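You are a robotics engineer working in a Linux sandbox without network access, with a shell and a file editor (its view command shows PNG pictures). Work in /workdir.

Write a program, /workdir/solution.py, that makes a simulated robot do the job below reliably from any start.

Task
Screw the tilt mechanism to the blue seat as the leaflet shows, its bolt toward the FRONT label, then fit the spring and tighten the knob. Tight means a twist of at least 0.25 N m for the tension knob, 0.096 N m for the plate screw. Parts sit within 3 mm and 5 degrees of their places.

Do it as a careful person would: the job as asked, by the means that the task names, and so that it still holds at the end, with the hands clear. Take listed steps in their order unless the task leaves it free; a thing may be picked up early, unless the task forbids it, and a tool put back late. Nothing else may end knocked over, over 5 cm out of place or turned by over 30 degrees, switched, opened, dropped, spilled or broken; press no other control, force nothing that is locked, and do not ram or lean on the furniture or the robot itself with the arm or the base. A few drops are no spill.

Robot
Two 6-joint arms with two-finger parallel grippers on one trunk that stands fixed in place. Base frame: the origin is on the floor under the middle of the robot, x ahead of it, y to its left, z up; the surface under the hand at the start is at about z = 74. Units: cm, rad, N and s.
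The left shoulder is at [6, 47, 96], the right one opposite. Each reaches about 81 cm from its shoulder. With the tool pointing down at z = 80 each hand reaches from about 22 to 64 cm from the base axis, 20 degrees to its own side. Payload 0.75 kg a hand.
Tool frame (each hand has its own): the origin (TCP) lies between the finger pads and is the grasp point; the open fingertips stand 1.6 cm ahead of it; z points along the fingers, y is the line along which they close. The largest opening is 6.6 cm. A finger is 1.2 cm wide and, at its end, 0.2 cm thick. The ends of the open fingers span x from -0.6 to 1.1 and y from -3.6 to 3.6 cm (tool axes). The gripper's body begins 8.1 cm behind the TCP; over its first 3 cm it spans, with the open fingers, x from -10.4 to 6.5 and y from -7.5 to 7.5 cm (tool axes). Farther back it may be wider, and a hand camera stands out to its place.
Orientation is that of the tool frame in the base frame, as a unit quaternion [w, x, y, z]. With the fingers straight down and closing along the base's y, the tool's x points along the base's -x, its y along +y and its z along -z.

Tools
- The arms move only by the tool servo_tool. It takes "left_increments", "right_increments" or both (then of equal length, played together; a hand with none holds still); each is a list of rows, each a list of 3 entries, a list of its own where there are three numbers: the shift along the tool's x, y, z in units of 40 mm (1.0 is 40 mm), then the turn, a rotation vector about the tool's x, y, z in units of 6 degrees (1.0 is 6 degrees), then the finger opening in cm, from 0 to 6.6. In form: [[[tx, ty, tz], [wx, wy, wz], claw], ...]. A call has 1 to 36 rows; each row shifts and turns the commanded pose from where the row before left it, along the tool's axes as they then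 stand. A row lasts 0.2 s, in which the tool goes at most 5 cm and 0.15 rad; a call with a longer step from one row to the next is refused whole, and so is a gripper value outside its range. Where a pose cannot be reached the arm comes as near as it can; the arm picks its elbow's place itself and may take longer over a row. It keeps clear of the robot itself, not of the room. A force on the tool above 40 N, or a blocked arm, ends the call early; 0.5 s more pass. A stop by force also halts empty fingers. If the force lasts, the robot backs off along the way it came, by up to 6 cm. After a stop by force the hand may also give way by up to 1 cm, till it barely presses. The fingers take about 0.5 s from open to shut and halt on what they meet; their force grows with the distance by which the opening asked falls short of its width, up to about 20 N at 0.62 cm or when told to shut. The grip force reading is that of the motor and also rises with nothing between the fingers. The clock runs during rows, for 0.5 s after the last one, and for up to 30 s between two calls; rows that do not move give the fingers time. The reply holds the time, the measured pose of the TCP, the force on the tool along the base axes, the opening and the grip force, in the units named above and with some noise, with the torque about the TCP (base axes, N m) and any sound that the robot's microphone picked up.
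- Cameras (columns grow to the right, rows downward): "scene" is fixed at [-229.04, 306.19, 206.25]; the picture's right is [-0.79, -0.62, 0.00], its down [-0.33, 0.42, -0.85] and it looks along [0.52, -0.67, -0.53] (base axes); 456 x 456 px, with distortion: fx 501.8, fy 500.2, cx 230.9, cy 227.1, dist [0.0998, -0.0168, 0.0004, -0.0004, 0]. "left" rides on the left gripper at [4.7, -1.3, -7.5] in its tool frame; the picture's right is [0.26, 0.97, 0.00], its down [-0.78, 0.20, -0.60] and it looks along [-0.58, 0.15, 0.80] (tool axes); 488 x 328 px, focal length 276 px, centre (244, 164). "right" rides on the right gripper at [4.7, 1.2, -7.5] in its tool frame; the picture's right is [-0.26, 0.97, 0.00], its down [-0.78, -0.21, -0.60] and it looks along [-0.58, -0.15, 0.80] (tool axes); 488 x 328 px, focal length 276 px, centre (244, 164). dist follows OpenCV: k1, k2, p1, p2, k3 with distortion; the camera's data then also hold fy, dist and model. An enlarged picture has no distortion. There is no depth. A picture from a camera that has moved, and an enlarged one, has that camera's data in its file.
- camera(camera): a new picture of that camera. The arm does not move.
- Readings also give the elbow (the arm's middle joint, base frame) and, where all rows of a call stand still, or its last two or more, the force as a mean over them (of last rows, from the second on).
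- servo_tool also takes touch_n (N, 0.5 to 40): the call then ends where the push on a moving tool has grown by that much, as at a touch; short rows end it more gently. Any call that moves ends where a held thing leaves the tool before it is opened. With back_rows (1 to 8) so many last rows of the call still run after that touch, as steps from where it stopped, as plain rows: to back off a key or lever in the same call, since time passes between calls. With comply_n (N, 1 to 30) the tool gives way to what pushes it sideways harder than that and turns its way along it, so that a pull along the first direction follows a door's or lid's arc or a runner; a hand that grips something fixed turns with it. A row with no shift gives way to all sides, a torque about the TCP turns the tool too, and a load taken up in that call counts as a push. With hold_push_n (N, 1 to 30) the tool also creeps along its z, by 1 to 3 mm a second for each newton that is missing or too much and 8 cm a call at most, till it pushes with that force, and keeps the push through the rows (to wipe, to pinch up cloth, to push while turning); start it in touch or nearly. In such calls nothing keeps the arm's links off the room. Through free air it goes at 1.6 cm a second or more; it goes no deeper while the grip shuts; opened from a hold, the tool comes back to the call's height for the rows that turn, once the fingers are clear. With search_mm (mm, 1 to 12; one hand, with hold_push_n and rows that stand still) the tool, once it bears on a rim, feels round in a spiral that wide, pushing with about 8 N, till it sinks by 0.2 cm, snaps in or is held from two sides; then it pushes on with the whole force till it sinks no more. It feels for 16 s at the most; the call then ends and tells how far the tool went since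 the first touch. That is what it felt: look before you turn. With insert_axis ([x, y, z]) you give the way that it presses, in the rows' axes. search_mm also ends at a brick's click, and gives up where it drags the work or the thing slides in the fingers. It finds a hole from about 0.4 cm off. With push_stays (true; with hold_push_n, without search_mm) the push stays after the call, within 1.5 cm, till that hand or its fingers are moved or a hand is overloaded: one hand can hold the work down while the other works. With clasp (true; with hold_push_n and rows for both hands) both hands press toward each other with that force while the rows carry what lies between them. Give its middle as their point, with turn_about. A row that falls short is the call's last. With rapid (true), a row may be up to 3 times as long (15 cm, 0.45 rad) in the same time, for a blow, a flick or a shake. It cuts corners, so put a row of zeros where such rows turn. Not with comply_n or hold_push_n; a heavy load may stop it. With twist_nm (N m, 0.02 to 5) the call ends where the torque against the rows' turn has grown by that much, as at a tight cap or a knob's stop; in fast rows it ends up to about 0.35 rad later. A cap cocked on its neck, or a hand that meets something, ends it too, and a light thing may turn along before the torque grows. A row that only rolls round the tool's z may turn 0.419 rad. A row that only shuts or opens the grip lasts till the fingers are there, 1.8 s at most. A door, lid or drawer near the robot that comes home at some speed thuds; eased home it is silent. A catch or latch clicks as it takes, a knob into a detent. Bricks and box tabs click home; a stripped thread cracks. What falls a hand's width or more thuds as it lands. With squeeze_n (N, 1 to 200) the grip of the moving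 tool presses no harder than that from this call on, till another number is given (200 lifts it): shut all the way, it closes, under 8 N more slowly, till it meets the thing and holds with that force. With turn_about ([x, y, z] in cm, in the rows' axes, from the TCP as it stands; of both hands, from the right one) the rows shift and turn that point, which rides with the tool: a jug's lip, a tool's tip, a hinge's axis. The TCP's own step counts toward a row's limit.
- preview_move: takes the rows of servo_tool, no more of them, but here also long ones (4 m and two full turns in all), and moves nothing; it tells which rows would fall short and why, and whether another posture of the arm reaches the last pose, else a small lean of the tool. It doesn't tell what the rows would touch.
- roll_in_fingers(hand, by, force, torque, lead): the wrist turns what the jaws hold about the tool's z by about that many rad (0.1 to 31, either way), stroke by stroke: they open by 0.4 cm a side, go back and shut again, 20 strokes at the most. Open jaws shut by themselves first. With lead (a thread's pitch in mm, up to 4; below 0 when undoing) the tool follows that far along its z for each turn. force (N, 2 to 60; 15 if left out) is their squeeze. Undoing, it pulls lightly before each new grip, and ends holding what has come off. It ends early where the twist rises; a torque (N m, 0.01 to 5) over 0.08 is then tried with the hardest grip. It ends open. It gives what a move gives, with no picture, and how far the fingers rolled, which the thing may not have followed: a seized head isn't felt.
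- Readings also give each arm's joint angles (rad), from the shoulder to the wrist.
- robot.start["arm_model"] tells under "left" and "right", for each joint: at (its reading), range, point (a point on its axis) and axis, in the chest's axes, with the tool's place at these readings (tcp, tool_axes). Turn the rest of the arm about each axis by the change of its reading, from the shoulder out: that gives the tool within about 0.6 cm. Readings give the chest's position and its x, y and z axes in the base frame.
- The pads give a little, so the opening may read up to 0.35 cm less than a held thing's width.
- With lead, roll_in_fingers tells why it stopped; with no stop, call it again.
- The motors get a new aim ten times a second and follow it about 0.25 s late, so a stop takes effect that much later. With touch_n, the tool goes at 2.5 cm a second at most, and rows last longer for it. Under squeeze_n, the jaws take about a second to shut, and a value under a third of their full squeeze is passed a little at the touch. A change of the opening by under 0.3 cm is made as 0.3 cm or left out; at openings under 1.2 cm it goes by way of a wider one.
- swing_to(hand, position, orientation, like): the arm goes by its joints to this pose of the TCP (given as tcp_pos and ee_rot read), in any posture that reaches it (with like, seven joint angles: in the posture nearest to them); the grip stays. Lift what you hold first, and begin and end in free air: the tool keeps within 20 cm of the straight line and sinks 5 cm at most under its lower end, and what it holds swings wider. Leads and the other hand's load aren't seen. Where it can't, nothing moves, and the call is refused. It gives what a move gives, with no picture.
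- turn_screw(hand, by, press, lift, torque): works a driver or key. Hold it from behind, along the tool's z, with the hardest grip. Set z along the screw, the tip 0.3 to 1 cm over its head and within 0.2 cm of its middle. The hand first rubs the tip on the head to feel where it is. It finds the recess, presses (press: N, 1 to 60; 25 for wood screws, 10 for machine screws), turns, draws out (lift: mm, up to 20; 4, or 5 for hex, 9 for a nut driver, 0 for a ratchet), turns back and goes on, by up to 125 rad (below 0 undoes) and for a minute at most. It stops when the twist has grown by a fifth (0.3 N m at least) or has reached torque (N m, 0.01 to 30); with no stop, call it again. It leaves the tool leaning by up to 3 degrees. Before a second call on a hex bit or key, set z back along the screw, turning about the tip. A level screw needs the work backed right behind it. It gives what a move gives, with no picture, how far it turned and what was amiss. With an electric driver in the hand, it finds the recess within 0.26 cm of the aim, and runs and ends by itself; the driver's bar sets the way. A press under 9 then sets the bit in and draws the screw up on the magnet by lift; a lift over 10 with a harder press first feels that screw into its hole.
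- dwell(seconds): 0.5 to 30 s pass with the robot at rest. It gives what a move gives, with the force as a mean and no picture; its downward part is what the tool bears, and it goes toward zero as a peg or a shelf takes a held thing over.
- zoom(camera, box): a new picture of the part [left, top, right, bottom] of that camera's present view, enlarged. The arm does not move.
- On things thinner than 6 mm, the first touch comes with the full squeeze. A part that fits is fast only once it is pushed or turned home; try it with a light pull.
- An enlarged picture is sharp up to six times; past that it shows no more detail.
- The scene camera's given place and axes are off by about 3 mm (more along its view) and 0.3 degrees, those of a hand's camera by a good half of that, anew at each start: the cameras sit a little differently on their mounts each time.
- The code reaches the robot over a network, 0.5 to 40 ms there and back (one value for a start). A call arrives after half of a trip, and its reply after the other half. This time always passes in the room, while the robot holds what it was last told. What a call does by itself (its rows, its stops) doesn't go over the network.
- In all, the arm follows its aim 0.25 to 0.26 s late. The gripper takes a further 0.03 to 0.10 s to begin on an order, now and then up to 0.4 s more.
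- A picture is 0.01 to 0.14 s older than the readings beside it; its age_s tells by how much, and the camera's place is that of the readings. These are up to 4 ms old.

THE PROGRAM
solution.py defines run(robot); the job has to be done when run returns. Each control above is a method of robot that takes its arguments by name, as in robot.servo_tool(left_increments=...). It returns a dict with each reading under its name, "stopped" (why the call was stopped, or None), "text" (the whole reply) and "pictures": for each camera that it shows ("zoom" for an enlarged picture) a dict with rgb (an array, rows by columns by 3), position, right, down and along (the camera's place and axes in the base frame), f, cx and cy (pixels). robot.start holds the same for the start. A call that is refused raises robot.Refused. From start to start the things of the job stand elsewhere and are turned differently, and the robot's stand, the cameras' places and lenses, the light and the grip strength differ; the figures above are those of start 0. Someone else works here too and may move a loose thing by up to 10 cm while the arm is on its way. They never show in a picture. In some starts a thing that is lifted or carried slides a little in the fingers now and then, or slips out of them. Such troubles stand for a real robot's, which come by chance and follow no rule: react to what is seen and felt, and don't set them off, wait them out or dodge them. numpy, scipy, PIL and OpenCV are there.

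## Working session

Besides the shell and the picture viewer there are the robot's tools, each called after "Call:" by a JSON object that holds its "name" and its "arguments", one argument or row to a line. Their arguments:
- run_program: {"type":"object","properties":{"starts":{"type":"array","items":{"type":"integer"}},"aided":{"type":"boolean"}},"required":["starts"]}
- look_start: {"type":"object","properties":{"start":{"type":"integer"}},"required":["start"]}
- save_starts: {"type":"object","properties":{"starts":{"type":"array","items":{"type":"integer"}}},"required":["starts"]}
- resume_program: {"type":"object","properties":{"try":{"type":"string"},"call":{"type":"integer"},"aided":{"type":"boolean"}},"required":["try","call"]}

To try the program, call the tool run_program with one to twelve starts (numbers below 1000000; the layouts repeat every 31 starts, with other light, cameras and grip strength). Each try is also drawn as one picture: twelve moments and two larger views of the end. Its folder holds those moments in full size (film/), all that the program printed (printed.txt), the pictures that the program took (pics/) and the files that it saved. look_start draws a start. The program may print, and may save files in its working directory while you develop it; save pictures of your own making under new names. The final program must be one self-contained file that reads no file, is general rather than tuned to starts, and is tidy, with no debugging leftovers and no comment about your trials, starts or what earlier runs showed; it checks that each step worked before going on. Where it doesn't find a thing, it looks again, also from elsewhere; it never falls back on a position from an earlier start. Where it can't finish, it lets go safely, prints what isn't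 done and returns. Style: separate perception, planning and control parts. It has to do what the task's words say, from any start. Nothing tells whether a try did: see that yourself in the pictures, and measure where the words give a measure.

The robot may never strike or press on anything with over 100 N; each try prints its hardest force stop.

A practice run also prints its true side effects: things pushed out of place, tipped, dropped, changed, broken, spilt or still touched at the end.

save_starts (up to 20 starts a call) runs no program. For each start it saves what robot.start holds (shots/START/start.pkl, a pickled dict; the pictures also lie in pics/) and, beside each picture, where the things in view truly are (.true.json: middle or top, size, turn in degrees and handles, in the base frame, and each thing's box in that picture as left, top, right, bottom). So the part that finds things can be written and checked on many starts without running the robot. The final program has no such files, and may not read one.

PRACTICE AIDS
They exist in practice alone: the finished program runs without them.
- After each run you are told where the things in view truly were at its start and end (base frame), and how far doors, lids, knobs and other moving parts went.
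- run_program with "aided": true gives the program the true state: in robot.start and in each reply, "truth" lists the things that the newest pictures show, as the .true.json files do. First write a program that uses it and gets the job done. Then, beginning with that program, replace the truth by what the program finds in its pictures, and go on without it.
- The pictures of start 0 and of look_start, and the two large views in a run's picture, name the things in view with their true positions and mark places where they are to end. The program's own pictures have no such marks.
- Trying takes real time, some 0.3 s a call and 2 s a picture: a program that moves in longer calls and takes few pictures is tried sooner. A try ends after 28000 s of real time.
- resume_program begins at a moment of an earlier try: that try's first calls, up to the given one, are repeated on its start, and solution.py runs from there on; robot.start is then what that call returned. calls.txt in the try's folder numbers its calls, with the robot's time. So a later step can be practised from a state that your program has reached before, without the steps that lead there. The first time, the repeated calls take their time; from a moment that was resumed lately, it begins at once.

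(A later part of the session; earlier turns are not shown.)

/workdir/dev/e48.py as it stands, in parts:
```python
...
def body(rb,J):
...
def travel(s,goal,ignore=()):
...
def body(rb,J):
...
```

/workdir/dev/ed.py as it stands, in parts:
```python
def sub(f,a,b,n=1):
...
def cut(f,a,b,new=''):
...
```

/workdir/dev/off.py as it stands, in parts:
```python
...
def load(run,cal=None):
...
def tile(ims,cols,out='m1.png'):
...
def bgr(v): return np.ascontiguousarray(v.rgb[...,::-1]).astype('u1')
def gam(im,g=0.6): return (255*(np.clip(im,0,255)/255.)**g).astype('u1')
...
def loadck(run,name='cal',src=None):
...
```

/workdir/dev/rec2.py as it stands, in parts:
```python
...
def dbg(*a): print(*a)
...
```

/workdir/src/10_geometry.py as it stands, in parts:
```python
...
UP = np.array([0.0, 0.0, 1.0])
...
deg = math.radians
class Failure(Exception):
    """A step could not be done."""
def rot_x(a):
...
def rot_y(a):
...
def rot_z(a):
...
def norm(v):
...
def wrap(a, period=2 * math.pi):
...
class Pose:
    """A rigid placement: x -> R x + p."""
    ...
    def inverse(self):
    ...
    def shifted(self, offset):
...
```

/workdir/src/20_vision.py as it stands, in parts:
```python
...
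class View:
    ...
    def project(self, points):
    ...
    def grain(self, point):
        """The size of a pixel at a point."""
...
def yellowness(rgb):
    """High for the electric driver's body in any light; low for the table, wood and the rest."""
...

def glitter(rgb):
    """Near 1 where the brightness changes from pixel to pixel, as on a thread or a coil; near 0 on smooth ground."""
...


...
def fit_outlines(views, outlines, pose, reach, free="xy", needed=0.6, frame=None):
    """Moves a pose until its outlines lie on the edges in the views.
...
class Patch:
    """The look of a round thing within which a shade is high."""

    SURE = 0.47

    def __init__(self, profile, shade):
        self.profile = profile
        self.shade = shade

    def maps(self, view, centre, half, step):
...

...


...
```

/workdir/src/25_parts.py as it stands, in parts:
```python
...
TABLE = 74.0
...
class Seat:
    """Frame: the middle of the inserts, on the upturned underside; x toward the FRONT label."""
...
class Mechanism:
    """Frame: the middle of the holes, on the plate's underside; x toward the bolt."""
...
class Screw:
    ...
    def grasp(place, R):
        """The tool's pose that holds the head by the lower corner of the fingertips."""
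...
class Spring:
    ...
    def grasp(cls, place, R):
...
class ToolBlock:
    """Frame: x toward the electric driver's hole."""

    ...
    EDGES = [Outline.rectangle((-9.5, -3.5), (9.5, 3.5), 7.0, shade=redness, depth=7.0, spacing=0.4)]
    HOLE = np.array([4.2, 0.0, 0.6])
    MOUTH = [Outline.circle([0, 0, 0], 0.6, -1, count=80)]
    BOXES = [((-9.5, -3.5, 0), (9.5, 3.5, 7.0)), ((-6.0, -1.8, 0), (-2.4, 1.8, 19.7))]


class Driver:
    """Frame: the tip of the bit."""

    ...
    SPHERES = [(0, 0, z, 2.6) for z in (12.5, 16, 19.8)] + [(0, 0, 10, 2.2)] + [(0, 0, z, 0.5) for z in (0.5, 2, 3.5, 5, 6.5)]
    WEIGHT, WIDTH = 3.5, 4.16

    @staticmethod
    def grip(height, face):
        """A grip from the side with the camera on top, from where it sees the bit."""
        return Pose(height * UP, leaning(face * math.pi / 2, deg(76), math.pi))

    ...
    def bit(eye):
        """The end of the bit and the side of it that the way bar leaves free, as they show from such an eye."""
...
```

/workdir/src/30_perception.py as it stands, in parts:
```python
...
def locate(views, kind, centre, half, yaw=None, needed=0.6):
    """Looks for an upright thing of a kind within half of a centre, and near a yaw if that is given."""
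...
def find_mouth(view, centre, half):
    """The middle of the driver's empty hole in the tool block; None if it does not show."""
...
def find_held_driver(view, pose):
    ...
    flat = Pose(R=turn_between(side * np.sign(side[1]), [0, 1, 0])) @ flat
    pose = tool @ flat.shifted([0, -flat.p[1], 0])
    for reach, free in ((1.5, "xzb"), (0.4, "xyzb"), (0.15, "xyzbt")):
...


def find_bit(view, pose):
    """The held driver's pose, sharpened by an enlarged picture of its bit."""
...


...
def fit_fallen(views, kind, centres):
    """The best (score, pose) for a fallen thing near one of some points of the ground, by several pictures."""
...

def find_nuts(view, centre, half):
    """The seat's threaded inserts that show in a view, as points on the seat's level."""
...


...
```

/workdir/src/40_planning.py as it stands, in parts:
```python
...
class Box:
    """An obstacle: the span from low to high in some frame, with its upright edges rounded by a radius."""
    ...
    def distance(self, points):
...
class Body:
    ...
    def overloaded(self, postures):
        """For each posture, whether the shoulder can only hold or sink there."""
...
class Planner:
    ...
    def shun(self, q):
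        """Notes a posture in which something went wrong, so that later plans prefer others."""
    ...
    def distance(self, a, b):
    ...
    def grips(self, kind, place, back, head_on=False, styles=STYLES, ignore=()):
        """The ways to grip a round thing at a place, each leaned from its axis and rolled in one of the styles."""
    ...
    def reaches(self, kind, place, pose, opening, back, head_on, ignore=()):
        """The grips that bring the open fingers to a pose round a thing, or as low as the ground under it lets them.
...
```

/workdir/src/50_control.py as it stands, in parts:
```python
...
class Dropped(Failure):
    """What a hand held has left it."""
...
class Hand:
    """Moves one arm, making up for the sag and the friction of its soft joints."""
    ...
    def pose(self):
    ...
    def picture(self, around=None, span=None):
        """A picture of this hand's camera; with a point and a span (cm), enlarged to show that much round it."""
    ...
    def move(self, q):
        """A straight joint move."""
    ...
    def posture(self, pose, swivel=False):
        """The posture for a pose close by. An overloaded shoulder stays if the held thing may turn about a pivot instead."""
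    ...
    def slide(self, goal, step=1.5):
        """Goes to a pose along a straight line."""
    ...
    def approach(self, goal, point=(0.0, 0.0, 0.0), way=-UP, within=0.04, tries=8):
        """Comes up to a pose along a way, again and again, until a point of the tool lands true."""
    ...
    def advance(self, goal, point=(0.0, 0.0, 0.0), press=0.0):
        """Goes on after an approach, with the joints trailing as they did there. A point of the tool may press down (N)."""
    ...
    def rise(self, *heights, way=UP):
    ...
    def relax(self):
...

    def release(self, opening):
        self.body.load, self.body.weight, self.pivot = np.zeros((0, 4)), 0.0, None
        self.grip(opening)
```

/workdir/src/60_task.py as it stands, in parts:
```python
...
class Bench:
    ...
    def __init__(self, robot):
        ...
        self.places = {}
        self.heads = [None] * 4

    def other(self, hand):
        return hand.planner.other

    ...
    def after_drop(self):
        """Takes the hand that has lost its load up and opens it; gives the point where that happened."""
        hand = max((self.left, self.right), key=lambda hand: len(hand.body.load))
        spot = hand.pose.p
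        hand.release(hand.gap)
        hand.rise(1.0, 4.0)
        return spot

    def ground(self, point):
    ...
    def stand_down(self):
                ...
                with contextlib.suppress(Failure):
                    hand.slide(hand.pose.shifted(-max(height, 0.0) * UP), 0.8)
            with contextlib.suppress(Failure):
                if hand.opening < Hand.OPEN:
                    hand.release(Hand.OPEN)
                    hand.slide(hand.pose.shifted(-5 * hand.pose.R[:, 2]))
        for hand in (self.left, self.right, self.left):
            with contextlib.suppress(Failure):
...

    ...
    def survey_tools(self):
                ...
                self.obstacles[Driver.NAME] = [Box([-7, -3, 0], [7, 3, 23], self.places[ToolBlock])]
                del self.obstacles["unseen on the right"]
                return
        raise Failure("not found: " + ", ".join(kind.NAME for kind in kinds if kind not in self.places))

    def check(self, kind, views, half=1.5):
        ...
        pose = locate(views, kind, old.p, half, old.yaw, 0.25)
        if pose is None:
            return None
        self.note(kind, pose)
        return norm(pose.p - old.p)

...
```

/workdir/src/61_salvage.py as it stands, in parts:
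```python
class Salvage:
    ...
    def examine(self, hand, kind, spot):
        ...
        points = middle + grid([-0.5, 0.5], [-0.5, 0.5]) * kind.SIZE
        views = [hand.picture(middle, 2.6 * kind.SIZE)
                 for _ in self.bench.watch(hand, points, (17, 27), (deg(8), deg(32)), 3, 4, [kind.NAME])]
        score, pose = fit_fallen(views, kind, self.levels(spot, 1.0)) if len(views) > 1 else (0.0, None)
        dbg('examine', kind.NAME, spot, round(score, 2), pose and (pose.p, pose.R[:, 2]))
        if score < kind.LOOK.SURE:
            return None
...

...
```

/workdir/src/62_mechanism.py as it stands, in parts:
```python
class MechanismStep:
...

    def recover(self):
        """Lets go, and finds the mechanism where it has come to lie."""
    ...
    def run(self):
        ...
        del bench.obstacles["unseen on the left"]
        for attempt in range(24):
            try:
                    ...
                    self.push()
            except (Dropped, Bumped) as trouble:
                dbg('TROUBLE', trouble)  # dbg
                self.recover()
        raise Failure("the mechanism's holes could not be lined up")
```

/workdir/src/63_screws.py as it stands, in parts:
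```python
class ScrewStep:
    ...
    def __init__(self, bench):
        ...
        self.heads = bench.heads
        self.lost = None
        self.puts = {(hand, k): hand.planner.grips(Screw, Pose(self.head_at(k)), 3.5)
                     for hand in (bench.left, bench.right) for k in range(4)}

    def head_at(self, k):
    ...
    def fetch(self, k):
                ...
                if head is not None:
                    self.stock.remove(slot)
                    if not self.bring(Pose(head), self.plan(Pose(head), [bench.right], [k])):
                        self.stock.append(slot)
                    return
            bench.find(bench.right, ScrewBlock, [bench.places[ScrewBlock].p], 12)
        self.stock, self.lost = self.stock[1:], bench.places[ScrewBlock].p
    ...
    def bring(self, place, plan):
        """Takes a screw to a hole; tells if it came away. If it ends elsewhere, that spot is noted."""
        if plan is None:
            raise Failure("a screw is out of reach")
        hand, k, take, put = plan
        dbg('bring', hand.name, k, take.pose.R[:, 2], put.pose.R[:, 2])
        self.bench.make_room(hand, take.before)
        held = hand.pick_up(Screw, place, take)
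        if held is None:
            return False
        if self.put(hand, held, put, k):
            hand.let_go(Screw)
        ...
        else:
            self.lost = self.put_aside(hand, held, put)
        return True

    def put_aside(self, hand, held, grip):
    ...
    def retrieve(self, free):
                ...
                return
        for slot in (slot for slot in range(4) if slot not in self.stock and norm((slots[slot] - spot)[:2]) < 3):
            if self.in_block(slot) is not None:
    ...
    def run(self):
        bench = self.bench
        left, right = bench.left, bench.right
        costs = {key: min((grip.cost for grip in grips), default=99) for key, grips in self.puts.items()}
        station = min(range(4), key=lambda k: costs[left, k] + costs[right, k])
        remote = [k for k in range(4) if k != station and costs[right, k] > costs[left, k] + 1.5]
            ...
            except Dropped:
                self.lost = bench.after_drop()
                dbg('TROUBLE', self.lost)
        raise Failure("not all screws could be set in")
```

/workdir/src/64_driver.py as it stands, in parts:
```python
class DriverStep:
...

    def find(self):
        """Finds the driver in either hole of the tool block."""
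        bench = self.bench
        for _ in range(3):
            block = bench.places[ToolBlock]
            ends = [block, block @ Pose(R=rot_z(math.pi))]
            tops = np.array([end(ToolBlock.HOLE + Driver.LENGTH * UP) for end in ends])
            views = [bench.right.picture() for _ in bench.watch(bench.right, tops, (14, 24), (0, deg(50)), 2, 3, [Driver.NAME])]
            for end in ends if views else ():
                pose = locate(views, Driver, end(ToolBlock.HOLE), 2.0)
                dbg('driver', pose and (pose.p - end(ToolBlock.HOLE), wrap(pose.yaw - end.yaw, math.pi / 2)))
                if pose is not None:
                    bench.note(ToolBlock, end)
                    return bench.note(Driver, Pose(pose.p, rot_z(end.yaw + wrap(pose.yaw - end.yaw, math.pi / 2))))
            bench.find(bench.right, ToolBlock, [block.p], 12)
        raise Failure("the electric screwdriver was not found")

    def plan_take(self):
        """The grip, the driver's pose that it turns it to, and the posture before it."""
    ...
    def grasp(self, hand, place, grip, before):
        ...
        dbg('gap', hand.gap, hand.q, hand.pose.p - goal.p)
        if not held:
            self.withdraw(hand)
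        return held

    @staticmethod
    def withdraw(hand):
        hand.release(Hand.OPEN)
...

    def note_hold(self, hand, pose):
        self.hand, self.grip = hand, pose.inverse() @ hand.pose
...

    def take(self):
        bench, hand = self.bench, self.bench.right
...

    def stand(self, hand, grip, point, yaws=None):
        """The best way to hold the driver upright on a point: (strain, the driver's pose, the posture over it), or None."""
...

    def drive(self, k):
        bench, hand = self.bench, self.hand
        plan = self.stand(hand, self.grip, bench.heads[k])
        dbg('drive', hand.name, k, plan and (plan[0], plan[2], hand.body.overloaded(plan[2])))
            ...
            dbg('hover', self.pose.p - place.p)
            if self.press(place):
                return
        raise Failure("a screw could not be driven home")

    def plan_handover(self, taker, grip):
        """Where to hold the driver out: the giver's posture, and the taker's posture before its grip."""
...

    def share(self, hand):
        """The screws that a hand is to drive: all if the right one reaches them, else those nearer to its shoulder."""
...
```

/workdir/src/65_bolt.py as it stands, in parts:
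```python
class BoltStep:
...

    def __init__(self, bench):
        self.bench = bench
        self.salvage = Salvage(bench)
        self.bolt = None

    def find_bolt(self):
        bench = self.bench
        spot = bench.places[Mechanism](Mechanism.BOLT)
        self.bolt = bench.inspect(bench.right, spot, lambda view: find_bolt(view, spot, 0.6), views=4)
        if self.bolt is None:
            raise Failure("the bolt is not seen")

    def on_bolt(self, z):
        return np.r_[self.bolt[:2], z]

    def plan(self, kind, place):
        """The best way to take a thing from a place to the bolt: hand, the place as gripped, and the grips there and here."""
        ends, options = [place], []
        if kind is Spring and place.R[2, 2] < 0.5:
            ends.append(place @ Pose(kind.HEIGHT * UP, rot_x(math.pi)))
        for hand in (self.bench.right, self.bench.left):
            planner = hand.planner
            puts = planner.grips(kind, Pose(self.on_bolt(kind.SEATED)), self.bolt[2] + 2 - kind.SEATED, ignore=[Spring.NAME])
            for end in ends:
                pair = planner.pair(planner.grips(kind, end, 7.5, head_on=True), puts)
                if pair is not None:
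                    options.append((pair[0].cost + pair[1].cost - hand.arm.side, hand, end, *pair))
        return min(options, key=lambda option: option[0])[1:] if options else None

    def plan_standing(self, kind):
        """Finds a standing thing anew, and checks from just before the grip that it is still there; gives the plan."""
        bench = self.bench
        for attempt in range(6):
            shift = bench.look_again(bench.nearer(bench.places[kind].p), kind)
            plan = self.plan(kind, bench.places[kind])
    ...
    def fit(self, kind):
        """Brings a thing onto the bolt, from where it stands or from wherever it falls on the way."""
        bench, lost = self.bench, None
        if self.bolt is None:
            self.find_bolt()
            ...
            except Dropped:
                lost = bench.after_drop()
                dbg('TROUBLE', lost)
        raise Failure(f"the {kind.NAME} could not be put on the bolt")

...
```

```bash
cd /workdir && cat > t81.py <<'E'
exec(open('dev/off.py').read())
ims=[]
for run in ['090_start103','091_start105','092_start107','093_start108']:
    J,V,L=loadck('runs/'+run,'fell')
    ks=sorted(V)[-7:]; 
    sc=[(np.mean(yellowness(V[k].rgb)>0.8),k) for k in ks]; 
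    for s,k in sorted(sc)[::-1][:3]: ims.append(gam(bgr(V[k]),0.8))
tile(ims,3)
E
python t81.py
```

```text
(no output)
```

View /workdir/m1.png

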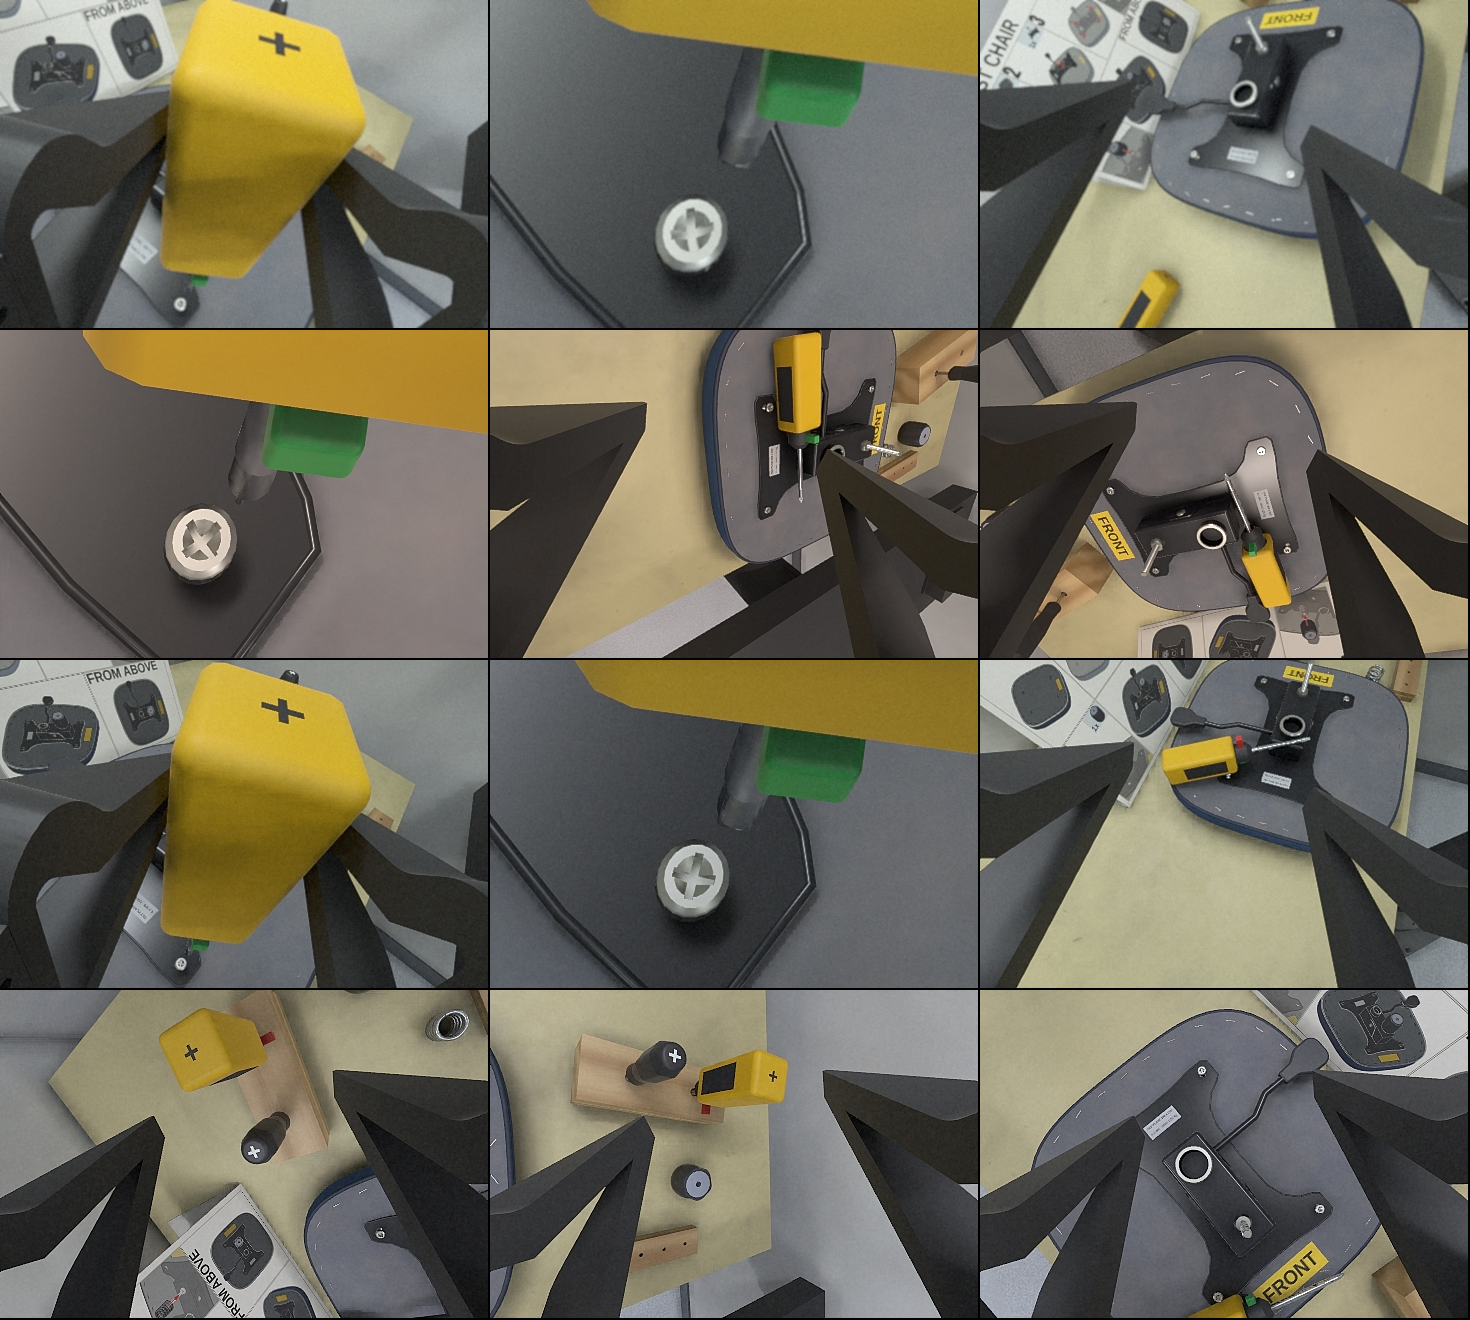

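```bash
cd /workdir && python - <<'E'
exec(open('dev/ed.py').read())
# ---- bench
sub('60','''        self.heads = [None] * 4

''','''        self.heads = [None] * 4
        self.lost = None   # where the thing that is being fitted was last, if it is to be looked for

''')
sub('60','''        """Takes the hand that has lost its load up and opens it; gives the point where that happened."""
        hand = max((self.left, self.right), key=lambda hand: len(hand.body.load))
        spot = hand.pose.p
        hand.release(hand.gap)
        hand.rise(1.0, 4.0)
        return spot
''','''        """Notes where a hand has lost its load, and takes that hand up."""
        hand = max((self.left, self.right), key=lambda hand: len(hand.body.load))
        self.lost = hand.pose.p
        hand.release(hand.gap)
        hand.rise(1.0, 4.0)
''')
sub('60','''                    hand.slide(hand.pose.shifted(-max(height, 0.0) * UP), 0.8)
            with contextlib.suppress(Failure):
                if hand.opening < Hand.OPEN:
                    hand.release(Hand.OPEN)
                    hand.slide(hand.pose.shifted(-5 * hand.pose.R[:, 2]))
''','''                    hand.slide(hand.pose.shifted(-max(height, 0.0) * UP), 0.8)
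                self.lost = hand.pose.p
            with contextlib.suppress(Failure):
                if hand.opening < Hand.OPEN:
                    hand.withdraw()
''')
sub('60','''                del self.obstacles["unseen on the right"]
''','''                del self.obstacles["unseen on the right"]
''')
sub('50','''    def release(self, opening):
''','''    def withdraw(self):
        """Opens the fingers wide and goes back along them."""
        self.release(self.OPEN)
        self.slide(self.pose.shifted(-6 * self.pose.R[:, 2]))

    def release(self, opening):
''')
# ---- screws
s=open('src/63_screws.py').read()
s=s.replace('        self.lost = None\n        self.puts','        self.puts')
s=s.replace('''                self.lost = bench.after_drop()
                dbg('TROUBLE', self.lost)''','''                bench.after_drop()
                dbg('TROUBLE', bench.lost)''')
s=s.replace('''        hand, k, take, put = plan
        dbg('bring', hand.name, k, take.pose.R[:, 2], put.pose.R[:, 2])
        self.bench.make_room''','''        bench, (hand, k, take, put) = self.bench, plan
        dbg('bring', hand.name, k, take.pose.R[:, 2], put.pose.R[:, 2])
        bench.make_room''')
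s=s.replace('self.lost','bench.lost').replace('bench, spot = self.bench, bench.lost','bench, spot = self.bench, self.bench.lost')
s=s.replace('''        self.puts = {(hand, k): hand.planner.grips(Screw, Pose(self.head_at(k)), 3.5)
                     for hand in (bench.left, bench.right) for k in range(4)}
''','''        self.puts = {}
''')
s=s.replace('''        left, right = bench.left, bench.right
        costs =''','''        left, right = bench.left, bench.right
        self.puts = {(hand, k): hand.planner.grips(Screw, Pose(self.head_at(k)), 3.5) for hand in (left, right) for k in range(4)}
        costs =''')
s=s.replace('''                    self.stock.remove(slot)
                    if not self.bring(Pose(head), self.plan(Pose(head), [bench.right], [k])):
                        self.stock.append(slot)
                    return
''','''                    self.stock.remove(slot)
                    bench.lost = head
                    return self.bring(Pose(head), self.plan(Pose(head), [bench.right], [k]))
''')
s=s.replace('''        """Takes a screw to a hole; tells if it came away. If it ends elsewhere, that spot is noted."""''','''        """Takes a screw to a hole. If it ends elsewhere, that spot is noted."""''')
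s=s.replace('''        if held is None:
            return False
        if self.put(hand, held, put, k):''','''        if held is None:
            return
        if self.put(hand, held, put, k):''')
s=s.replace('''self.put_aside(hand, held, put)
        return True
''','''self.put_aside(hand, held, put)
''')
open('src/63_screws.py','w').write(s)
# ---- bolt
cut('65','''        bench, lost = self.bench, None
        if self.bolt is None:''','''        raise Failure(f"the {kind.NAME} could not be put on the bolt")''','''        bench = self.bench
        if self.bolt is None:
            self.find_bolt()
        for _ in range(10):
            try:
                if bench.lost is None:
                    plan = self.plan_standing(kind)
                elif norm((bench.lost - self.bolt)[:2]) < 4 and self.seated(kind):
                    bench.lost = None
                    return bench.note(kind, Pose(self.on_bolt(kind.SEATED)))
                else:
                    place = self.salvage.find(kind, bench.lost, [bench.places[Knob if kind is Spring else Spring].p])
                    bench.lost, plan = place.p, self.plan(kind, place)
                    if plan is None:
                        bench.lost = self.salvage.lay_out(kind, place, lambda other: self.plan(kind, other))
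                        continue
                hand, place, take, put = plan
                bench.make_room(hand, take.before)
                held = hand.pick_up(kind, place, take)
                if held is None:
                    bench.lost = place.p
                else:
                    self.put(hand, kind, held.p, put)
                    bench.lost = self.bolt
            except Dropped:
                bench.after_drop()
                dbg('TROUBLE', bench.lost)
''')
E
sed -n '/def fit/,/def plan_strokes/p' src/65_bolt.py; cat dev/ed.py
```

```text
    def fit(self, kind):
        """Brings a thing onto the bolt, from where it stands or from wherever it falls on the way."""
        bench = self.bench
        if self.bolt is None:
            self.find_bolt()
        for _ in range(10):
            try:
                if bench.lost is None:
                    plan = self.plan_standing(kind)
                elif norm((bench.lost - self.bolt)[:2]) < 4 and self.seated(kind):
                    bench.lost = None
                    return bench.note(kind, Pose(self.on_bolt(kind.SEATED)))
                else:
                    place = self.salvage.find(kind, bench.lost, [bench.places[Knob if kind is Spring else Spring].p])
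                    bench.lost, plan = place.p, self.plan(kind, place)
                    if plan is None:
                        bench.lost = self.salvage.lay_out(kind, place, lambda other: self.plan(kind, other))
                        continue
                hand, place, take, put = plan
                bench.make_room(hand, take.before)
                held = hand.pick_up(kind, place, take)
                if held is None:
                    bench.lost = place.p
                else:
                    self.put(hand, kind, held.p, put)
                    bench.lost = self.bolt
            except Dropped:
                bench.after_drop()
                dbg('TROUBLE', bench.lost)
        raise Failure(f"the {kind.NAME} could not be put on the bolt")

    def plan_strokes(self):
def sub(f,a,b,n=1):
    import glob
    f=glob.glob('/workdir/src/%s*.py'%f)[0] if len(f)==2 else f
    s=open(f).read(); assert a in s,(f,a); open(f,'w').write(s.replace(a,b,n))
def cut(f,a,b,new=''):
    import glob
    f=glob.glob('/workdir/src/%s*.py'%f)[0] if len(f)==2 else f
    s=open(f).read(); i=s.index(a); j=s.index(b,i+1) if b else len(s); open(f,'w').write(s[:i]+new+s[j:])
```

```bash
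cd /workdir && python - <<'E'
exec(open('dev/ed.py').read())
sub('63','''                    bench.lost = head
                    return self.bring(Pose(head), self.plan(Pose(head), [bench.right], [k]))
''','''                    if not self.bring(Pose(head), self.plan(Pose(head), [bench.right], [k])):
                        self.stock.append(slot)
                    return
''')
sub('63','''Takes a screw to a hole. If it ends''','''Takes a screw to a hole; tells if it came away. If it ends''')
sub('63','''        if held is None:
            return
''','''        if held is None:
            return False
''')
sub('63','''self.put_aside(hand, held, put)
''','''self.put_aside(hand, held, put)
        return True
''')
sub('63','norm((slots[slot] - spot)[:2]) < 3)','norm((slots[slot] - spot)[:2]) < 6)')
# ---- mechanism
cut('62','''    def recover(self):''','''        for attempt in range(24):''','''    def find(self):
        """Finds the mechanism: below where it left the hand, else where it was last seen, else to the left of the seat."""
        bench = self.bench
        if bench.lost is not None:
            below = bench.lost * [1, 1, 0]
            bench.obstacles[Mechanism.NAME] = [Box(below + [-16, -16, TABLE], bench.lost + [16, 16, 2])]
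            bench.find(self.hand, Mechanism, [below + TABLE * UP, below + Seat.TOP * UP], 10)
        else:
            last = self.place.p if Mechanism in bench.places else np.array([bench.seat.p[0], 40.0, TABLE])
            bench.find(self.hand, Mechanism, [last], 16)
        bench.obstacles.pop("unseen on the left", None)
        bench.lost = None

    def run(self):
        bench = self.bench
        bench.park(bench.right)
        self.find()
''')
sub('62','''            except (Dropped, Bumped) as trouble:
                dbg('TROUBLE', trouble)  # dbg
                self.recover()
''','''            except Dropped:
                dbg('TROUBLE')
                bench.lost = self.hand.pose.p
                self.let_go()
                self.find()
''')
sub('60','''del self.obstacles["unseen on the right"]''','''del self.obstacles["unseen on the right"]''')
E
sed -n '/def run/,$p' src/62_mechanism.py; grep -l 'passed its limit' runs/07[6-9]*/o.txt runs/08*/o.txt; grep -h 'TROUBLE' runs/07[6-9]*/o.txt runs/08*/o.txt | cut -c1-140 | sort | uniq -c | sort -rn | head
```

```text
    def run(self):
        bench = self.bench
        bench.park(bench.right)
        self.find()
        for attempt in range(24):
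            try:
                if self.place.p[2] < Seat.TOP - 1:
                    self.carry()
                else:
                    miss = self.measure()
                    dbg('MISS', miss)
                    if miss < (self.GOOD if attempt < 14 else self.FAIR):
                        return
                    self.push()
            except Dropped:
                dbg('TROUBLE')
                bench.lost = self.hand.pose.p
                self.let_go()
                self.find()
        raise Failure("the mechanism's holes could not be lined up")
runs/077_start11/o.txt
      1 #888 TROUBLE [ 45.07  -17.82   87.814]
      1 #849 TROUBLE [ 44.942 -24.815  83.251]
      1 #824 TROUBLE [ 45.485 -21.555  92.554]
      1 #778 TROUBLE [ 43.032 -14.691  91.691]
      1 #776 TROUBLE [ 45.656 -20.988  92.668]
      1 #741 TROUBLE [ 38.783 -27.789  86.241]
      1 #722 TROUBLE [ 44.817 -20.382  93.558]
      1 #686 TROUBLE [ 43.686 -17.494  92.926]
      1 #684 TROUBLE [ 43.163 -18.474  92.883]
      1 #604 TROUBLE [ 36.595 -25.794  81.992]
```

```bash
cd /workdir && python - <<'E'
import json,glob,numpy as np
out=[]
for n in range(31):
    T={}
    for f in glob.glob(f'shots/{n}/pics/*.true.json'):
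        for t in json.load(open(f))['things']: T[t['name'][:12]+('S' if 'shaft' in t['name'] else '')]=t
    try:
        b=np.array(T['tool block']['centre']); d=np.array(T['electric cro']['centre']); x=(d-b)[:2]/4.2
        out.append((n,round(float(np.cross(np.r_[x,0],T['way bar (gre']['axis'])[2]),1),T['way bar (gre']['now']))
    except KeyError as e: out.append((n,None))
print(out)
E
cat > t82.py <<'E'
exec(open('dev/off.py').read())
ims=[]
for run in ['090_start103','091_start105','092_start107','093_start108']:
    J,V,L=loadck('runs/'+run,'fell')
    ks=[k for k in sorted(V)[-7:] if V[k].gap>6]; 
    sc=[(np.mean(yellowness(V[k].rgb)>0.8),k) for k in ks]; 
    s,k=max(sc); r=V[k].rgb; S=r.sum(-1)+25
    g=3*(r[...,1]-np.maximum(r[...,0],r[...,2]))/S; rd=3*(r[...,0]-2*r[...,1]+r[...,2]*0.5)/S
    ims+=[gam(bgr(V[k]),0.8),np.clip(yellowness(r)*200,0,255),np.dstack([0*g,g*400,rd*300]).clip(0,255)]
tile(ims,3)
E
python t82.py
```

```text
[(0, -1.0, 0.5), (1, -1.0, 0.5), (2, -1.0, 0.5), (3, -1.0, 0.5), (4, -1.0, 0.5), (5, -1.0, 0.5), (6, -1.0, 0.5), (7, -1.0, 0.5), (8, -1.0, 0.5), (9, -1.0, 0.5), (10, -1.0, 0.5), (11, -1.0, 0.5), (12, -1.0, 0.5), (13, -1.0, 0.5), (14, -1.0, 0.5), (15, -1.0, 0.5), (16, -1.0, 0.5), (17, -1.0, 0.5), (18, -1.0, 0.5), (19, None), (20, -1.0, 0.5), (21, -1.0, 0.5), (22, -1.0, 0.5), (23, -1.0, 0.5), (24, -1.0, 0.5), (25, -1.0, 0.5), (26, -1.0, 0.5), (27, -1.0, 0.5), (28, -1.0, 0.5), (29, None), (30, -1.0, 0.5)]
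```

View /workdir/m1.png

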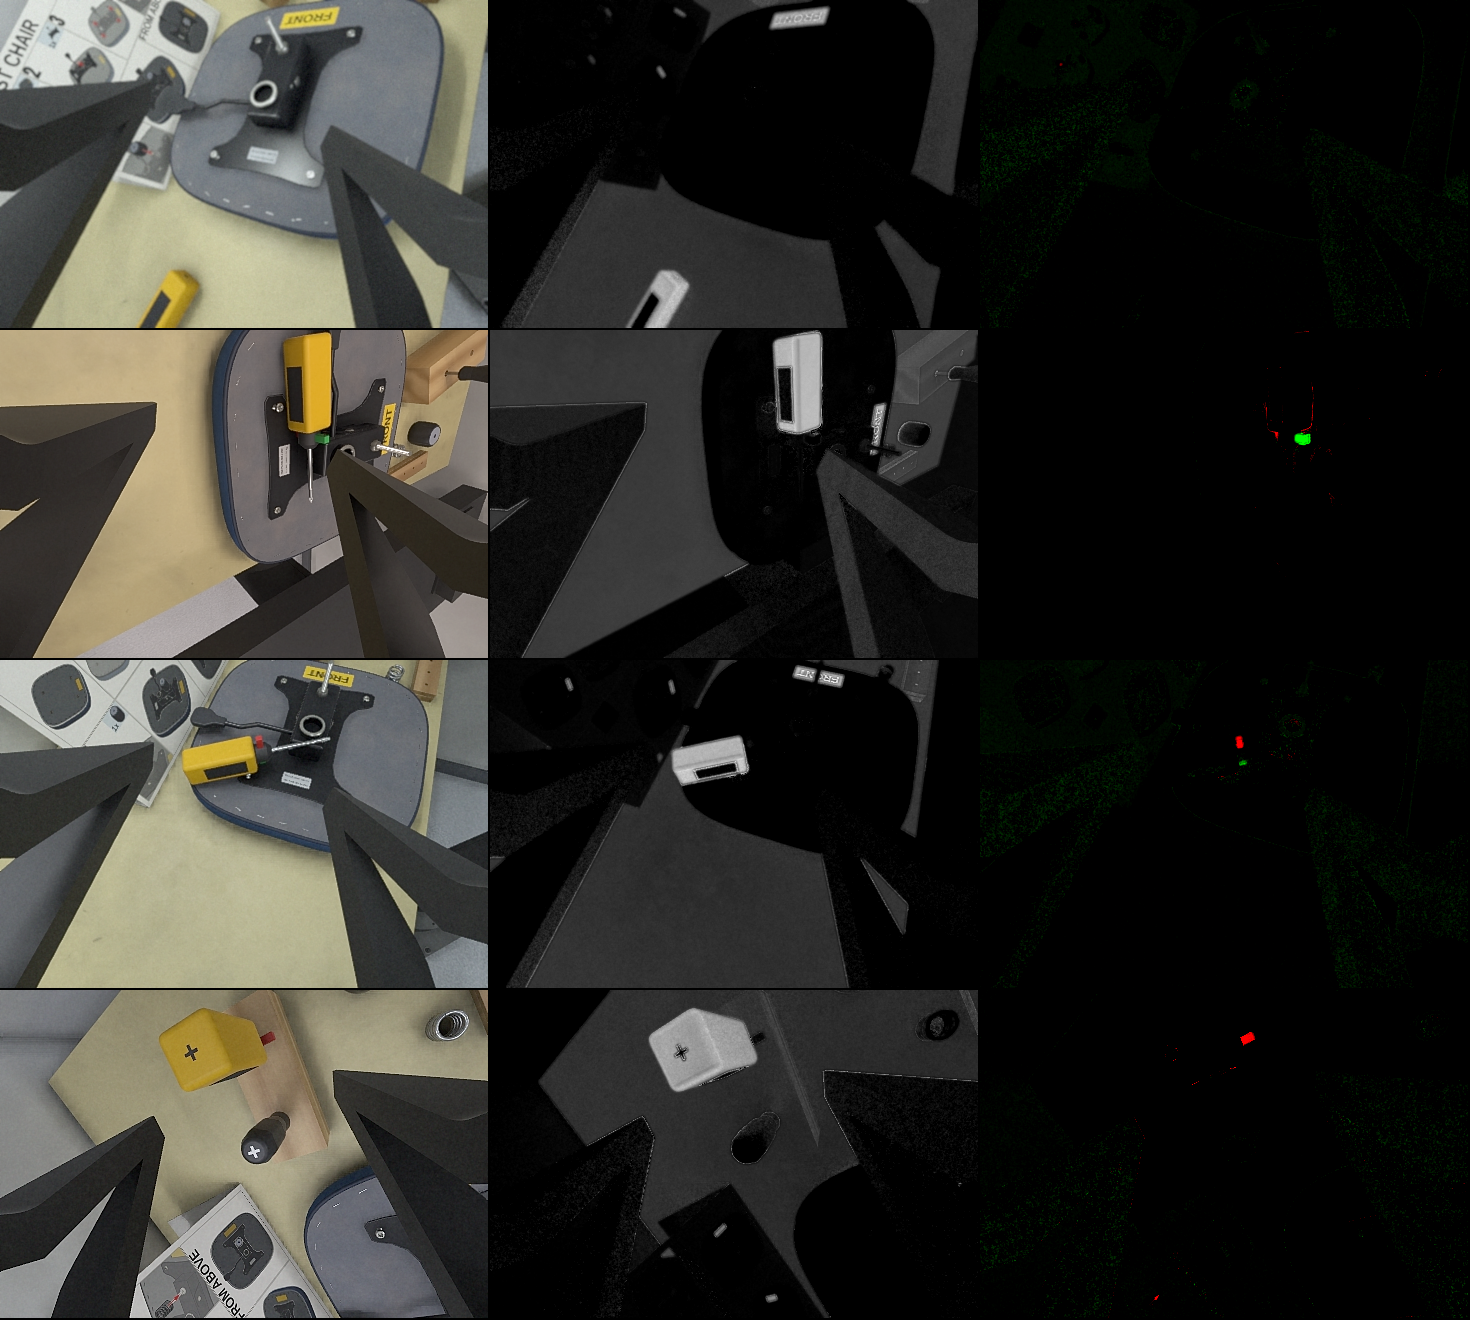

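```bash
cd /workdir && python - <<'E'
exec(open('dev/ed.py').read())
sub('20','''def glitter(rgb):''','''def yellow_patches(rgb):
    """1 on patches of strong yellow and on what they enclose; else 0."""
    mask = np.uint8(cv2.GaussianBlur(yellowness(rgb), (0, 0), 1.0) > 0.6)
    return np.float32(cv2.drawContours(mask, cv2.findContours(mask, cv2.RETR_EXTERNAL, cv2.CHAIN_APPROX_SIMPLE)[0], -1, 1, -1))


def green_or_red(rgb):
    """1 for strong green, -1 for strong red; else 0."""
    red, green, blue = np.moveaxis(rgb, -1, 0) / (rgb.sum(-1) + 25)
    return np.float32(green - np.maximum(red, blue) > 0.1) - (red - 2 * green + blue / 2 > 0.1)


def glitter(rgb):''')
sub('20','''    """The look of a round thing within which a shade is high."""

    SURE = 0.47

    def __init__(self, profile, shade):
        self.profile = profile
        self.shade = shade
''','''    """The look of a round thing within which a shade is high. From the score sure on, it counts as found."""

    def __init__(self, profile, shade, sure=0.47):
        self.profile = profile
        self.shade = shade
        self.sure = sure
''')
sub('20','''    SURE = 0.4

    def __init__(self, profile, discs):
        self.profile = profile
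        self.discs = discs
''','''    def __init__(self, profile, discs, sure=0.4):
        self.profile = profile
        self.discs = discs
        self.sure = sure
''')
sub('61','kind.LOOK.SURE','kind.LOOK.sure')
sub('61','''        self.bench = bench

    def levels''','''        self.bench = bench
        self.views = []   # the pictures of the spot that was examined last

    def levels''')
sub('61','''        views = [hand.picture(middle, 2.6 * kind.SIZE)
                 for _ in self.bench.watch(hand, points, (17, 27), (deg(8), deg(32)), 3, 4, [kind.NAME])]
        score, pose = fit_fallen(views, kind, self.levels(spot, 1.0)) if len(views) > 1 else (0.0, None)
''','''        distance = np.array([17, 27]) + max(0.0, 1.5 * kind.SIZE - 9)
        self.views = [hand.picture(middle, 2.6 * kind.SIZE)
                      for _ in self.bench.watch(hand, points, distance, (deg(8), deg(32)), 3, 4, [kind.NAME])]
        score, pose = fit_fallen(self.views, kind, self.levels(spot, 1.0)) if len(self.views) > 1 else (0.0, None)
''')
sub('25','''    """Frame: the tip of the bit."""''','''    """Frame: the tip of the bit; y toward the green end of the way bar."""''')
sub('25','''    WEIGHT, WIDTH = 3.5, 4.16
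''','''    WEIGHT, WIDTH = 3.5, 4.16
    PROFILE = [(11.2, 2.2), (LENGTH, 2.2)]
    LOOK, SIZE, TILTS = Patch(PROFILE, yellow_patches, 0.6), 11.0, (90,)
    BAR = np.array([[0.0, 2.2, 10.2], [0.0, -2.2, 10.2]])
''')
sub('30','''def find_nuts(view, centre, half):''','''def orient_driver(views, pose):
    """Of the poses in which the driver's body looks alike, the one whose way bar shows green and red; else None."""
    middle = np.mean([z for z, _ in Driver.PROFILE]) * UP
    options = [pose @ Pose(middle, rot_x(flip)) @ Pose(-middle, rot_z(deg(turn)))
               for flip in (0.0, math.pi) for turn in range(0, 360, 90)]
    ends, scores = np.array([option(Driver.BAR) for option in options]), np.zeros(len(options))
    for view in views:
        colours = cv2.GaussianBlur(green_or_red(view.rgb), (0, 0), 0.8 / view.grain(pose(middle)))
        scores += cv2.remap(colours, np.float32(view.project(ends)), None, cv2.INTER_LINEAR) @ [1, -1]
    dbg('      orient', scores)
    return options[scores.argmax()] if scores.max() > 0.04 else None


def find_nuts(view, centre, half):''')
cut('30','''    pose = tool @ flat.shifted([0, -flat.p[1], 0])''','''def find_bit''','''    for slid in (0, 9, -9, 18, -18):
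        pose = tool @ Pose(R=rot_y(deg(slid))) @ flat.shifted([0, -flat.p[1], 0])
        for reach, free in ((1.5, "xzb"), (0.4, "xyzb"), (0.15, "xyzbt")):
            pose, share = fit_outlines([view], Driver.body(pose.inverse()(view.pose.p)), pose, reach, free, 0.3, tool)
        dbg('      body %.2f' % share)
        if share > 0.45:
            return pose
    return None


''')
# ---- driver step
cut('64','''    def __init__(self, bench):''','''    def plan_take(self):''','''    def __init__(self, bench):
        self.bench = bench
        self.salvage = Salvage(bench)
        self.hand = None
        self.grip = self.home = None
        self.driven = [False] * 4
        self.reversed = False

    def stands(self):
        """Whether the driver is seen in either hole of the tool block; its place is noted then."""
        bench = self.bench
        block = bench.places[ToolBlock]
        ends = [block, block @ Pose(R=rot_z(math.pi))]
        tops = np.array([end(ToolBlock.HOLE + Driver.LENGTH * UP) for end in ends])
        bench.obstacles[Driver.NAME] = [Box([-7, -3, 0], [7, 3, 23], block)]
        views = [bench.right.picture() for _ in bench.watch(bench.right, tops, (14, 24), (0, deg(50)), 2, 3, [Driver.NAME])]
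        for end in ends if views else ():
            pose = locate(views, Driver, end(ToolBlock.HOLE), 2.0)
            dbg('driver', pose and (pose.p - end(ToolBlock.HOLE), wrap(pose.yaw - end.yaw, math.pi / 2)))
            if pose is not None:
                bench.note(ToolBlock, end)
                bench.note(Driver, Pose(pose.p, rot_z(end.yaw + wrap(pose.yaw - end.yaw, math.pi / 2))))
                bench.lost = None
                return True
        return False

''')
cut('64','''        if not held:
            self.withdraw(hand)''','''    def note_hold''','''        if not held:
            hand.planner.shun(hand.q)
            hand.withdraw()
        return held

''')
sub('64','''        if pose is None:
            raise Dropped("the electric screwdriver is not seen in the hand")
        view = hand.picture(pose.p, 4.5)
''','''        if pose is None and abs(hand.gap - Driver.WIDTH) > 0.5:
            raise Dropped("the electric screwdriver is no longer in the hand")
        pose = pose or self.pose
        view = hand.picture(pose.p, 4.5)
''')
cut('64','''    def take(self):''','''    def stand(self, hand''','''    def take_standing(self):
        bench, hand = self.bench, self.bench.right
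        grip, place, before = self.plan_take()
        bench.make_room(hand, before)
        if self.grasp(hand, place, grip, before):
            self.home = self.home or bench.places[ToolBlock].inverse() @ bench.places[Driver]
            del bench.obstacles[Driver.NAME]
            self.note_hold(hand, place)
            for height in np.linspace(0.5, 9.0, 8):
                hand.move(hand.posture((place @ self.grip).shifted(height * UP), swivel=True))
            dbg('lifted', self.pose.p - place.p, self.pose.R[:, 2], hand.q, hand.body.overloaded(hand.q))

    def plan_retrieval(self, place):
        """For the lying driver: the hand, its pose and the posture before that, and the grip once the fingers are shut."""
        options = []
        for hand, face, height, roll in itertools.product(
                (self.bench.right, self.bench.left), range(4), (self.LOW, 16.0, 18.5), (0, 15, -15, 30, -30)):
            grip = Driver.grip(height, face)
            for take in hand.planner.reaches(Driver, place, place @ Pose(R=rot_z(deg(roll))) @ grip, Hand.OPEN, 6.0, True):
                options.append((take.cost + abs(roll) / 15 + (height - self.LOW) / 4, hand, take.pose, take.before, grip))
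        if not options:
            raise Failure("the electric screwdriver lies out of reach")
        return min(options, key=lambda option: option[0])[1:]

    def take_fallen(self):
        bench = self.bench
        place = self.salvage.find(Driver, bench.lost)
        bench.lost, place = place(self.LOW * UP), orient_driver(self.salvage.views, place)
        if place is not None:
            hand, pose, before, grip = self.plan_retrieval(place)
            dbg('retrieve', hand.name, place(16.6 * UP), place.R[:, 2], place.R[:, 1], pose.R[:, 2], grip.p)
            bench.make_room(hand, before)
            if self.grasp(hand, Pose(), pose, before):
                del bench.obstacles[Driver.NAME]
                bench.lost, self.reversed = None, self.reversed or place.R[2, 1] > 0.7
                self.note_hold(hand, hand.pose @ grip.inverse())
                hand.rise(0.5, 1.5, 3.0, 6.0)
                self.look()

    def take(self):
        """Takes the driver from its hole, or from wherever it has fallen."""
        bench = self.bench
        for _ in range(5):
            block = bench.places[ToolBlock].p
            if (bench.lost is None or norm((bench.lost - block)[:2]) < 10) and self.stands():
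                self.take_standing()
            elif bench.lost is None:
                bench.find(bench.right, ToolBlock, [block], 12)
            else:
                self.take_fallen()
            if self.hand is not None:
                return
        raise Failure("the electric screwdriver could not be gripped")

''')
sub('64','''            if self.press(place):
                return
        raise Failure("a screw could not be driven home")''','''            if self.press(place):
                return True
        return False''')
sub('64','''    def drive(self, k):
''','''    def drive(self, k):
        """Drives a screw home, feeling round about if the bit does not take it; tells if it did."""
''')
cut('64','''    def plan_handover''','''    def share(self''','''    def plan_meeting(self, meeting):
        """Where to hold the driver out for the free hand to come to a pose on it: the posture, and the other's before it."""
        holder, seat, options = self.hand, self.bench.seat.p, []
        heading = holder.arm.side * math.pi / 2 - math.atan2(self.grip.R[1, 2], self.grip.R[0, 2])
        for back, turn in itertools.product((11, 15, 19), (0, -15, 15)):
            place = Pose([seat[0] - back, 0.0, Seat.TOP + 7], rot_z(heading + deg(turn)))
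            for holds, comes in itertools.product(*(
                    hand.planner.stands(pose, pose.R[:, 2], 7.0, ["other arm"], 2.0)
                    for hand, pose in ((holder, place @ self.grip), (self.bench.other(holder), place @ meeting)))):
                cost = holds[0] + comes[0] + holder.planner.distance(holds[1], holder.q) / 150 + abs(place.p[0] - 33) / 20
                options.append((cost, holds[1], comes[2]))
        if not options:
            raise Failure("no place is found where both hands reach the driver")
        return min(options, key=lambda option: option[0])[1:]

    def hold_out(self, meeting):
        """Holds the driver out to the free hand; gives that hand's posture before it comes to a pose on the driver."""
        out, before = self.plan_meeting(meeting)
        self.bench.park(self.bench.other(self.hand))
        self.hand.travel(out)
        self.look()
        dbg('held out', self.pose.p, self.pose.R[:, 2], out, before, meeting.p)
        return before

    @property
    def far_face(self):
        """The number of the driver's face that points away from the hand."""
        return (round(math.atan2(self.grip.R[1, 2], self.grip.R[0, 2]) / (math.pi / 2)) + 2) % 4

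    def hand_over(self):
        giver, taker = self.hand, self.bench.other(self.hand)
        for _ in range(3):
            self.look()
            grip = Driver.grip(self.grip.p[2] + (self.APART if self.grip.p[2] < 16.3 else -self.APART), self.far_face)
            before = self.hold_out(grip)
            if self.grasp(taker, self.pose, grip, before):
                self.note_hold(taker, self.pose)
                taker.relax()
                giver.withdraw()
                return self.bench.park(giver)
        raise Failure("the driver could not be handed over")

    def set_way(self):
        """Pushes the green end of the way bar in with the free hand's shut fingers."""
        if self.far_face != 3:
            self.hand_over()
        pusher, tip = self.bench.other(self.hand), np.array([0.0, 0.0, 1.6])
        meeting = Pose(Driver.BAR[0] + [0, 1.4, 0], Driver.grip(0.0, 3).R) @ Pose(-tip)
        before = self.hold_out(meeting)
        goal, way = self.pose @ meeting, -self.pose.R[:, 1]
        pusher.grip(0.0)
        pusher.travel(before)
        pusher.slide(goal.shifted(-1.0 * way))
        pusher.approach(goal, tip, way, tries=4)
        pusher.shove(tip, way, 1.3, 3.0)
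        pusher.withdraw()
        self.bench.park(pusher)
        self.reversed = False

    def put_back(self):
        """Stands the driver in its hole again, and looks whether it has stayed there."""
        bench = self.bench
        if self.hand is not bench.right:
            self.hand_over()
        hand = self.hand
        for _ in range(6):
            home = bench.places[ToolBlock] @ self.home
            mouth = np.r_[home.p[:2], ToolBlock.TOP]
            plan = self.stand(hand, self.grip, mouth + 1.0 * UP, home.yaw + np.radians([0, 7, -7, 14, -14]))
            if plan is None:
                raise Failure("the driver's hole is out of reach")
            hand.travel(plan[2])
            self.look()
            mouth = find_mouth(hand.picture(mouth, 5.0), mouth, 1.5)
            if mouth is None:
                bench.find(hand, ToolBlock, [bench.places[ToolBlock].p], 12)
                continue
            place = Pose(mouth, rot_z(self.pose.yaw))
            self.hover(place, 0.5)
            self.look()
            if norm((self.pose.p - mouth)[:2]) < 0.2 and hand.advance((place @ self.grip).shifted(-0.9 * UP), hand.pivot) < 0.4:
                hand.slide((place @ self.grip).shifted((home.p[2] - mouth[2]) * UP), 0.8)
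                dbg('back', self.pose.p - home.p, self.pose.yaw - home.yaw)
                self.hand, bench.lost = None, home.p
                hand.withdraw()
                return self.stands()
            hand.rise(0.5, 1.5, 3.0)
        raise Failure("the electric screwdriver could not be put back")

    def drive_all(self):
        """Drives the screws, first those of the hand that has the driver. Gives one that did not go home, else None."""
        for hand in (self.hand, self.bench.other(self.hand)):
            for k in self.share(hand):
                if self.hand is not hand:
                    self.hand_over()
                self.driven[k] = self.drive(k)
                if not self.driven[k]:
                    return k
        return None

    def run(self):
        bench, self.hand, loose = self.bench, None, None
        for _ in range(5):
            try:
                self.take()
                if self.reversed:
                    self.set_way()
                try:
                    loose = self.drive_all()
                except (Bumped, NoPath):
                    self.put_back()
                    raise
                if self.put_back():
                    break
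            except Dropped:
                bench.after_drop()
                self.hand = None
                dbg('TROUBLE', bench.lost)
        else:
            raise Failure("the electric screwdriver does not stay in the hand or in its hole")
        if loose is not None:
            bench.lost, bench.heads[loose] = bench.heads[loose], None
            raise Failure("a screw could not be driven home")

''')
sub('25','''    HOLE = np.array([4.2, 0.0, 0.6])
''','''    TOP, HOLE = TABLE + 7.0, np.array([4.2, 0.0, 0.6])
''')
E
cat > src/70_main.py <<'E'


def attempt(bench, name, *actions):
    """Does a step's actions; after trouble it lets go and begins them anew, twice at the most. Tells if they got done."""
    for _ in range(3):
        try:
            for action in actions:
                action()
            print("Done:", name)
            return True
        except Exception as trouble:   # whatever it is, the hands must end empty and clear
            print(f"Trouble ({name}): {trouble}")
            dbg(traceback.format_exc())
            bench.stand_down()
    return False


def run(robot):
    bench = Bench(robot)
    bolt = BoltStep(bench)
    steps = [("find the seat", bench.calibrate),
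             ("put the mechanism on the seat", MechanismStep(bench).run),
             ("find the small parts and the tools", bench.survey_tools),
             ("screw the mechanism down", ScrewStep(bench).run, DriverStep(bench).run),
             ("fit the spring", lambda: bolt.fit(Spring)),
             ("put the knob on", lambda: bolt.fit(Knob)),
             ("tighten the knob", bolt.tighten)]
    while steps and attempt(bench, *steps[0]):
        steps.pop(0)
    bench.stand_down()
    if steps:
        print("Not done:", "; ".join(name for name, *_ in steps))
E
cat final.sh mk.sh; grep -n "self.withdraw\|self.find()" src/64*
```

```text
#!/bin/bash
cd /workdir; cat src/[1-7]*.py | grep -v '^ *dbg(\|# dbg$' > solution.py; python -m pyflakes solution.py 2>/dev/null; python -c "import ast;ast.parse(open('solution.py').read())"; wc -l solution.py
#!/bin/bash
cd /workdir; cat src/[1-6]*.py dev/rec2.py "$@" > solution.py
```

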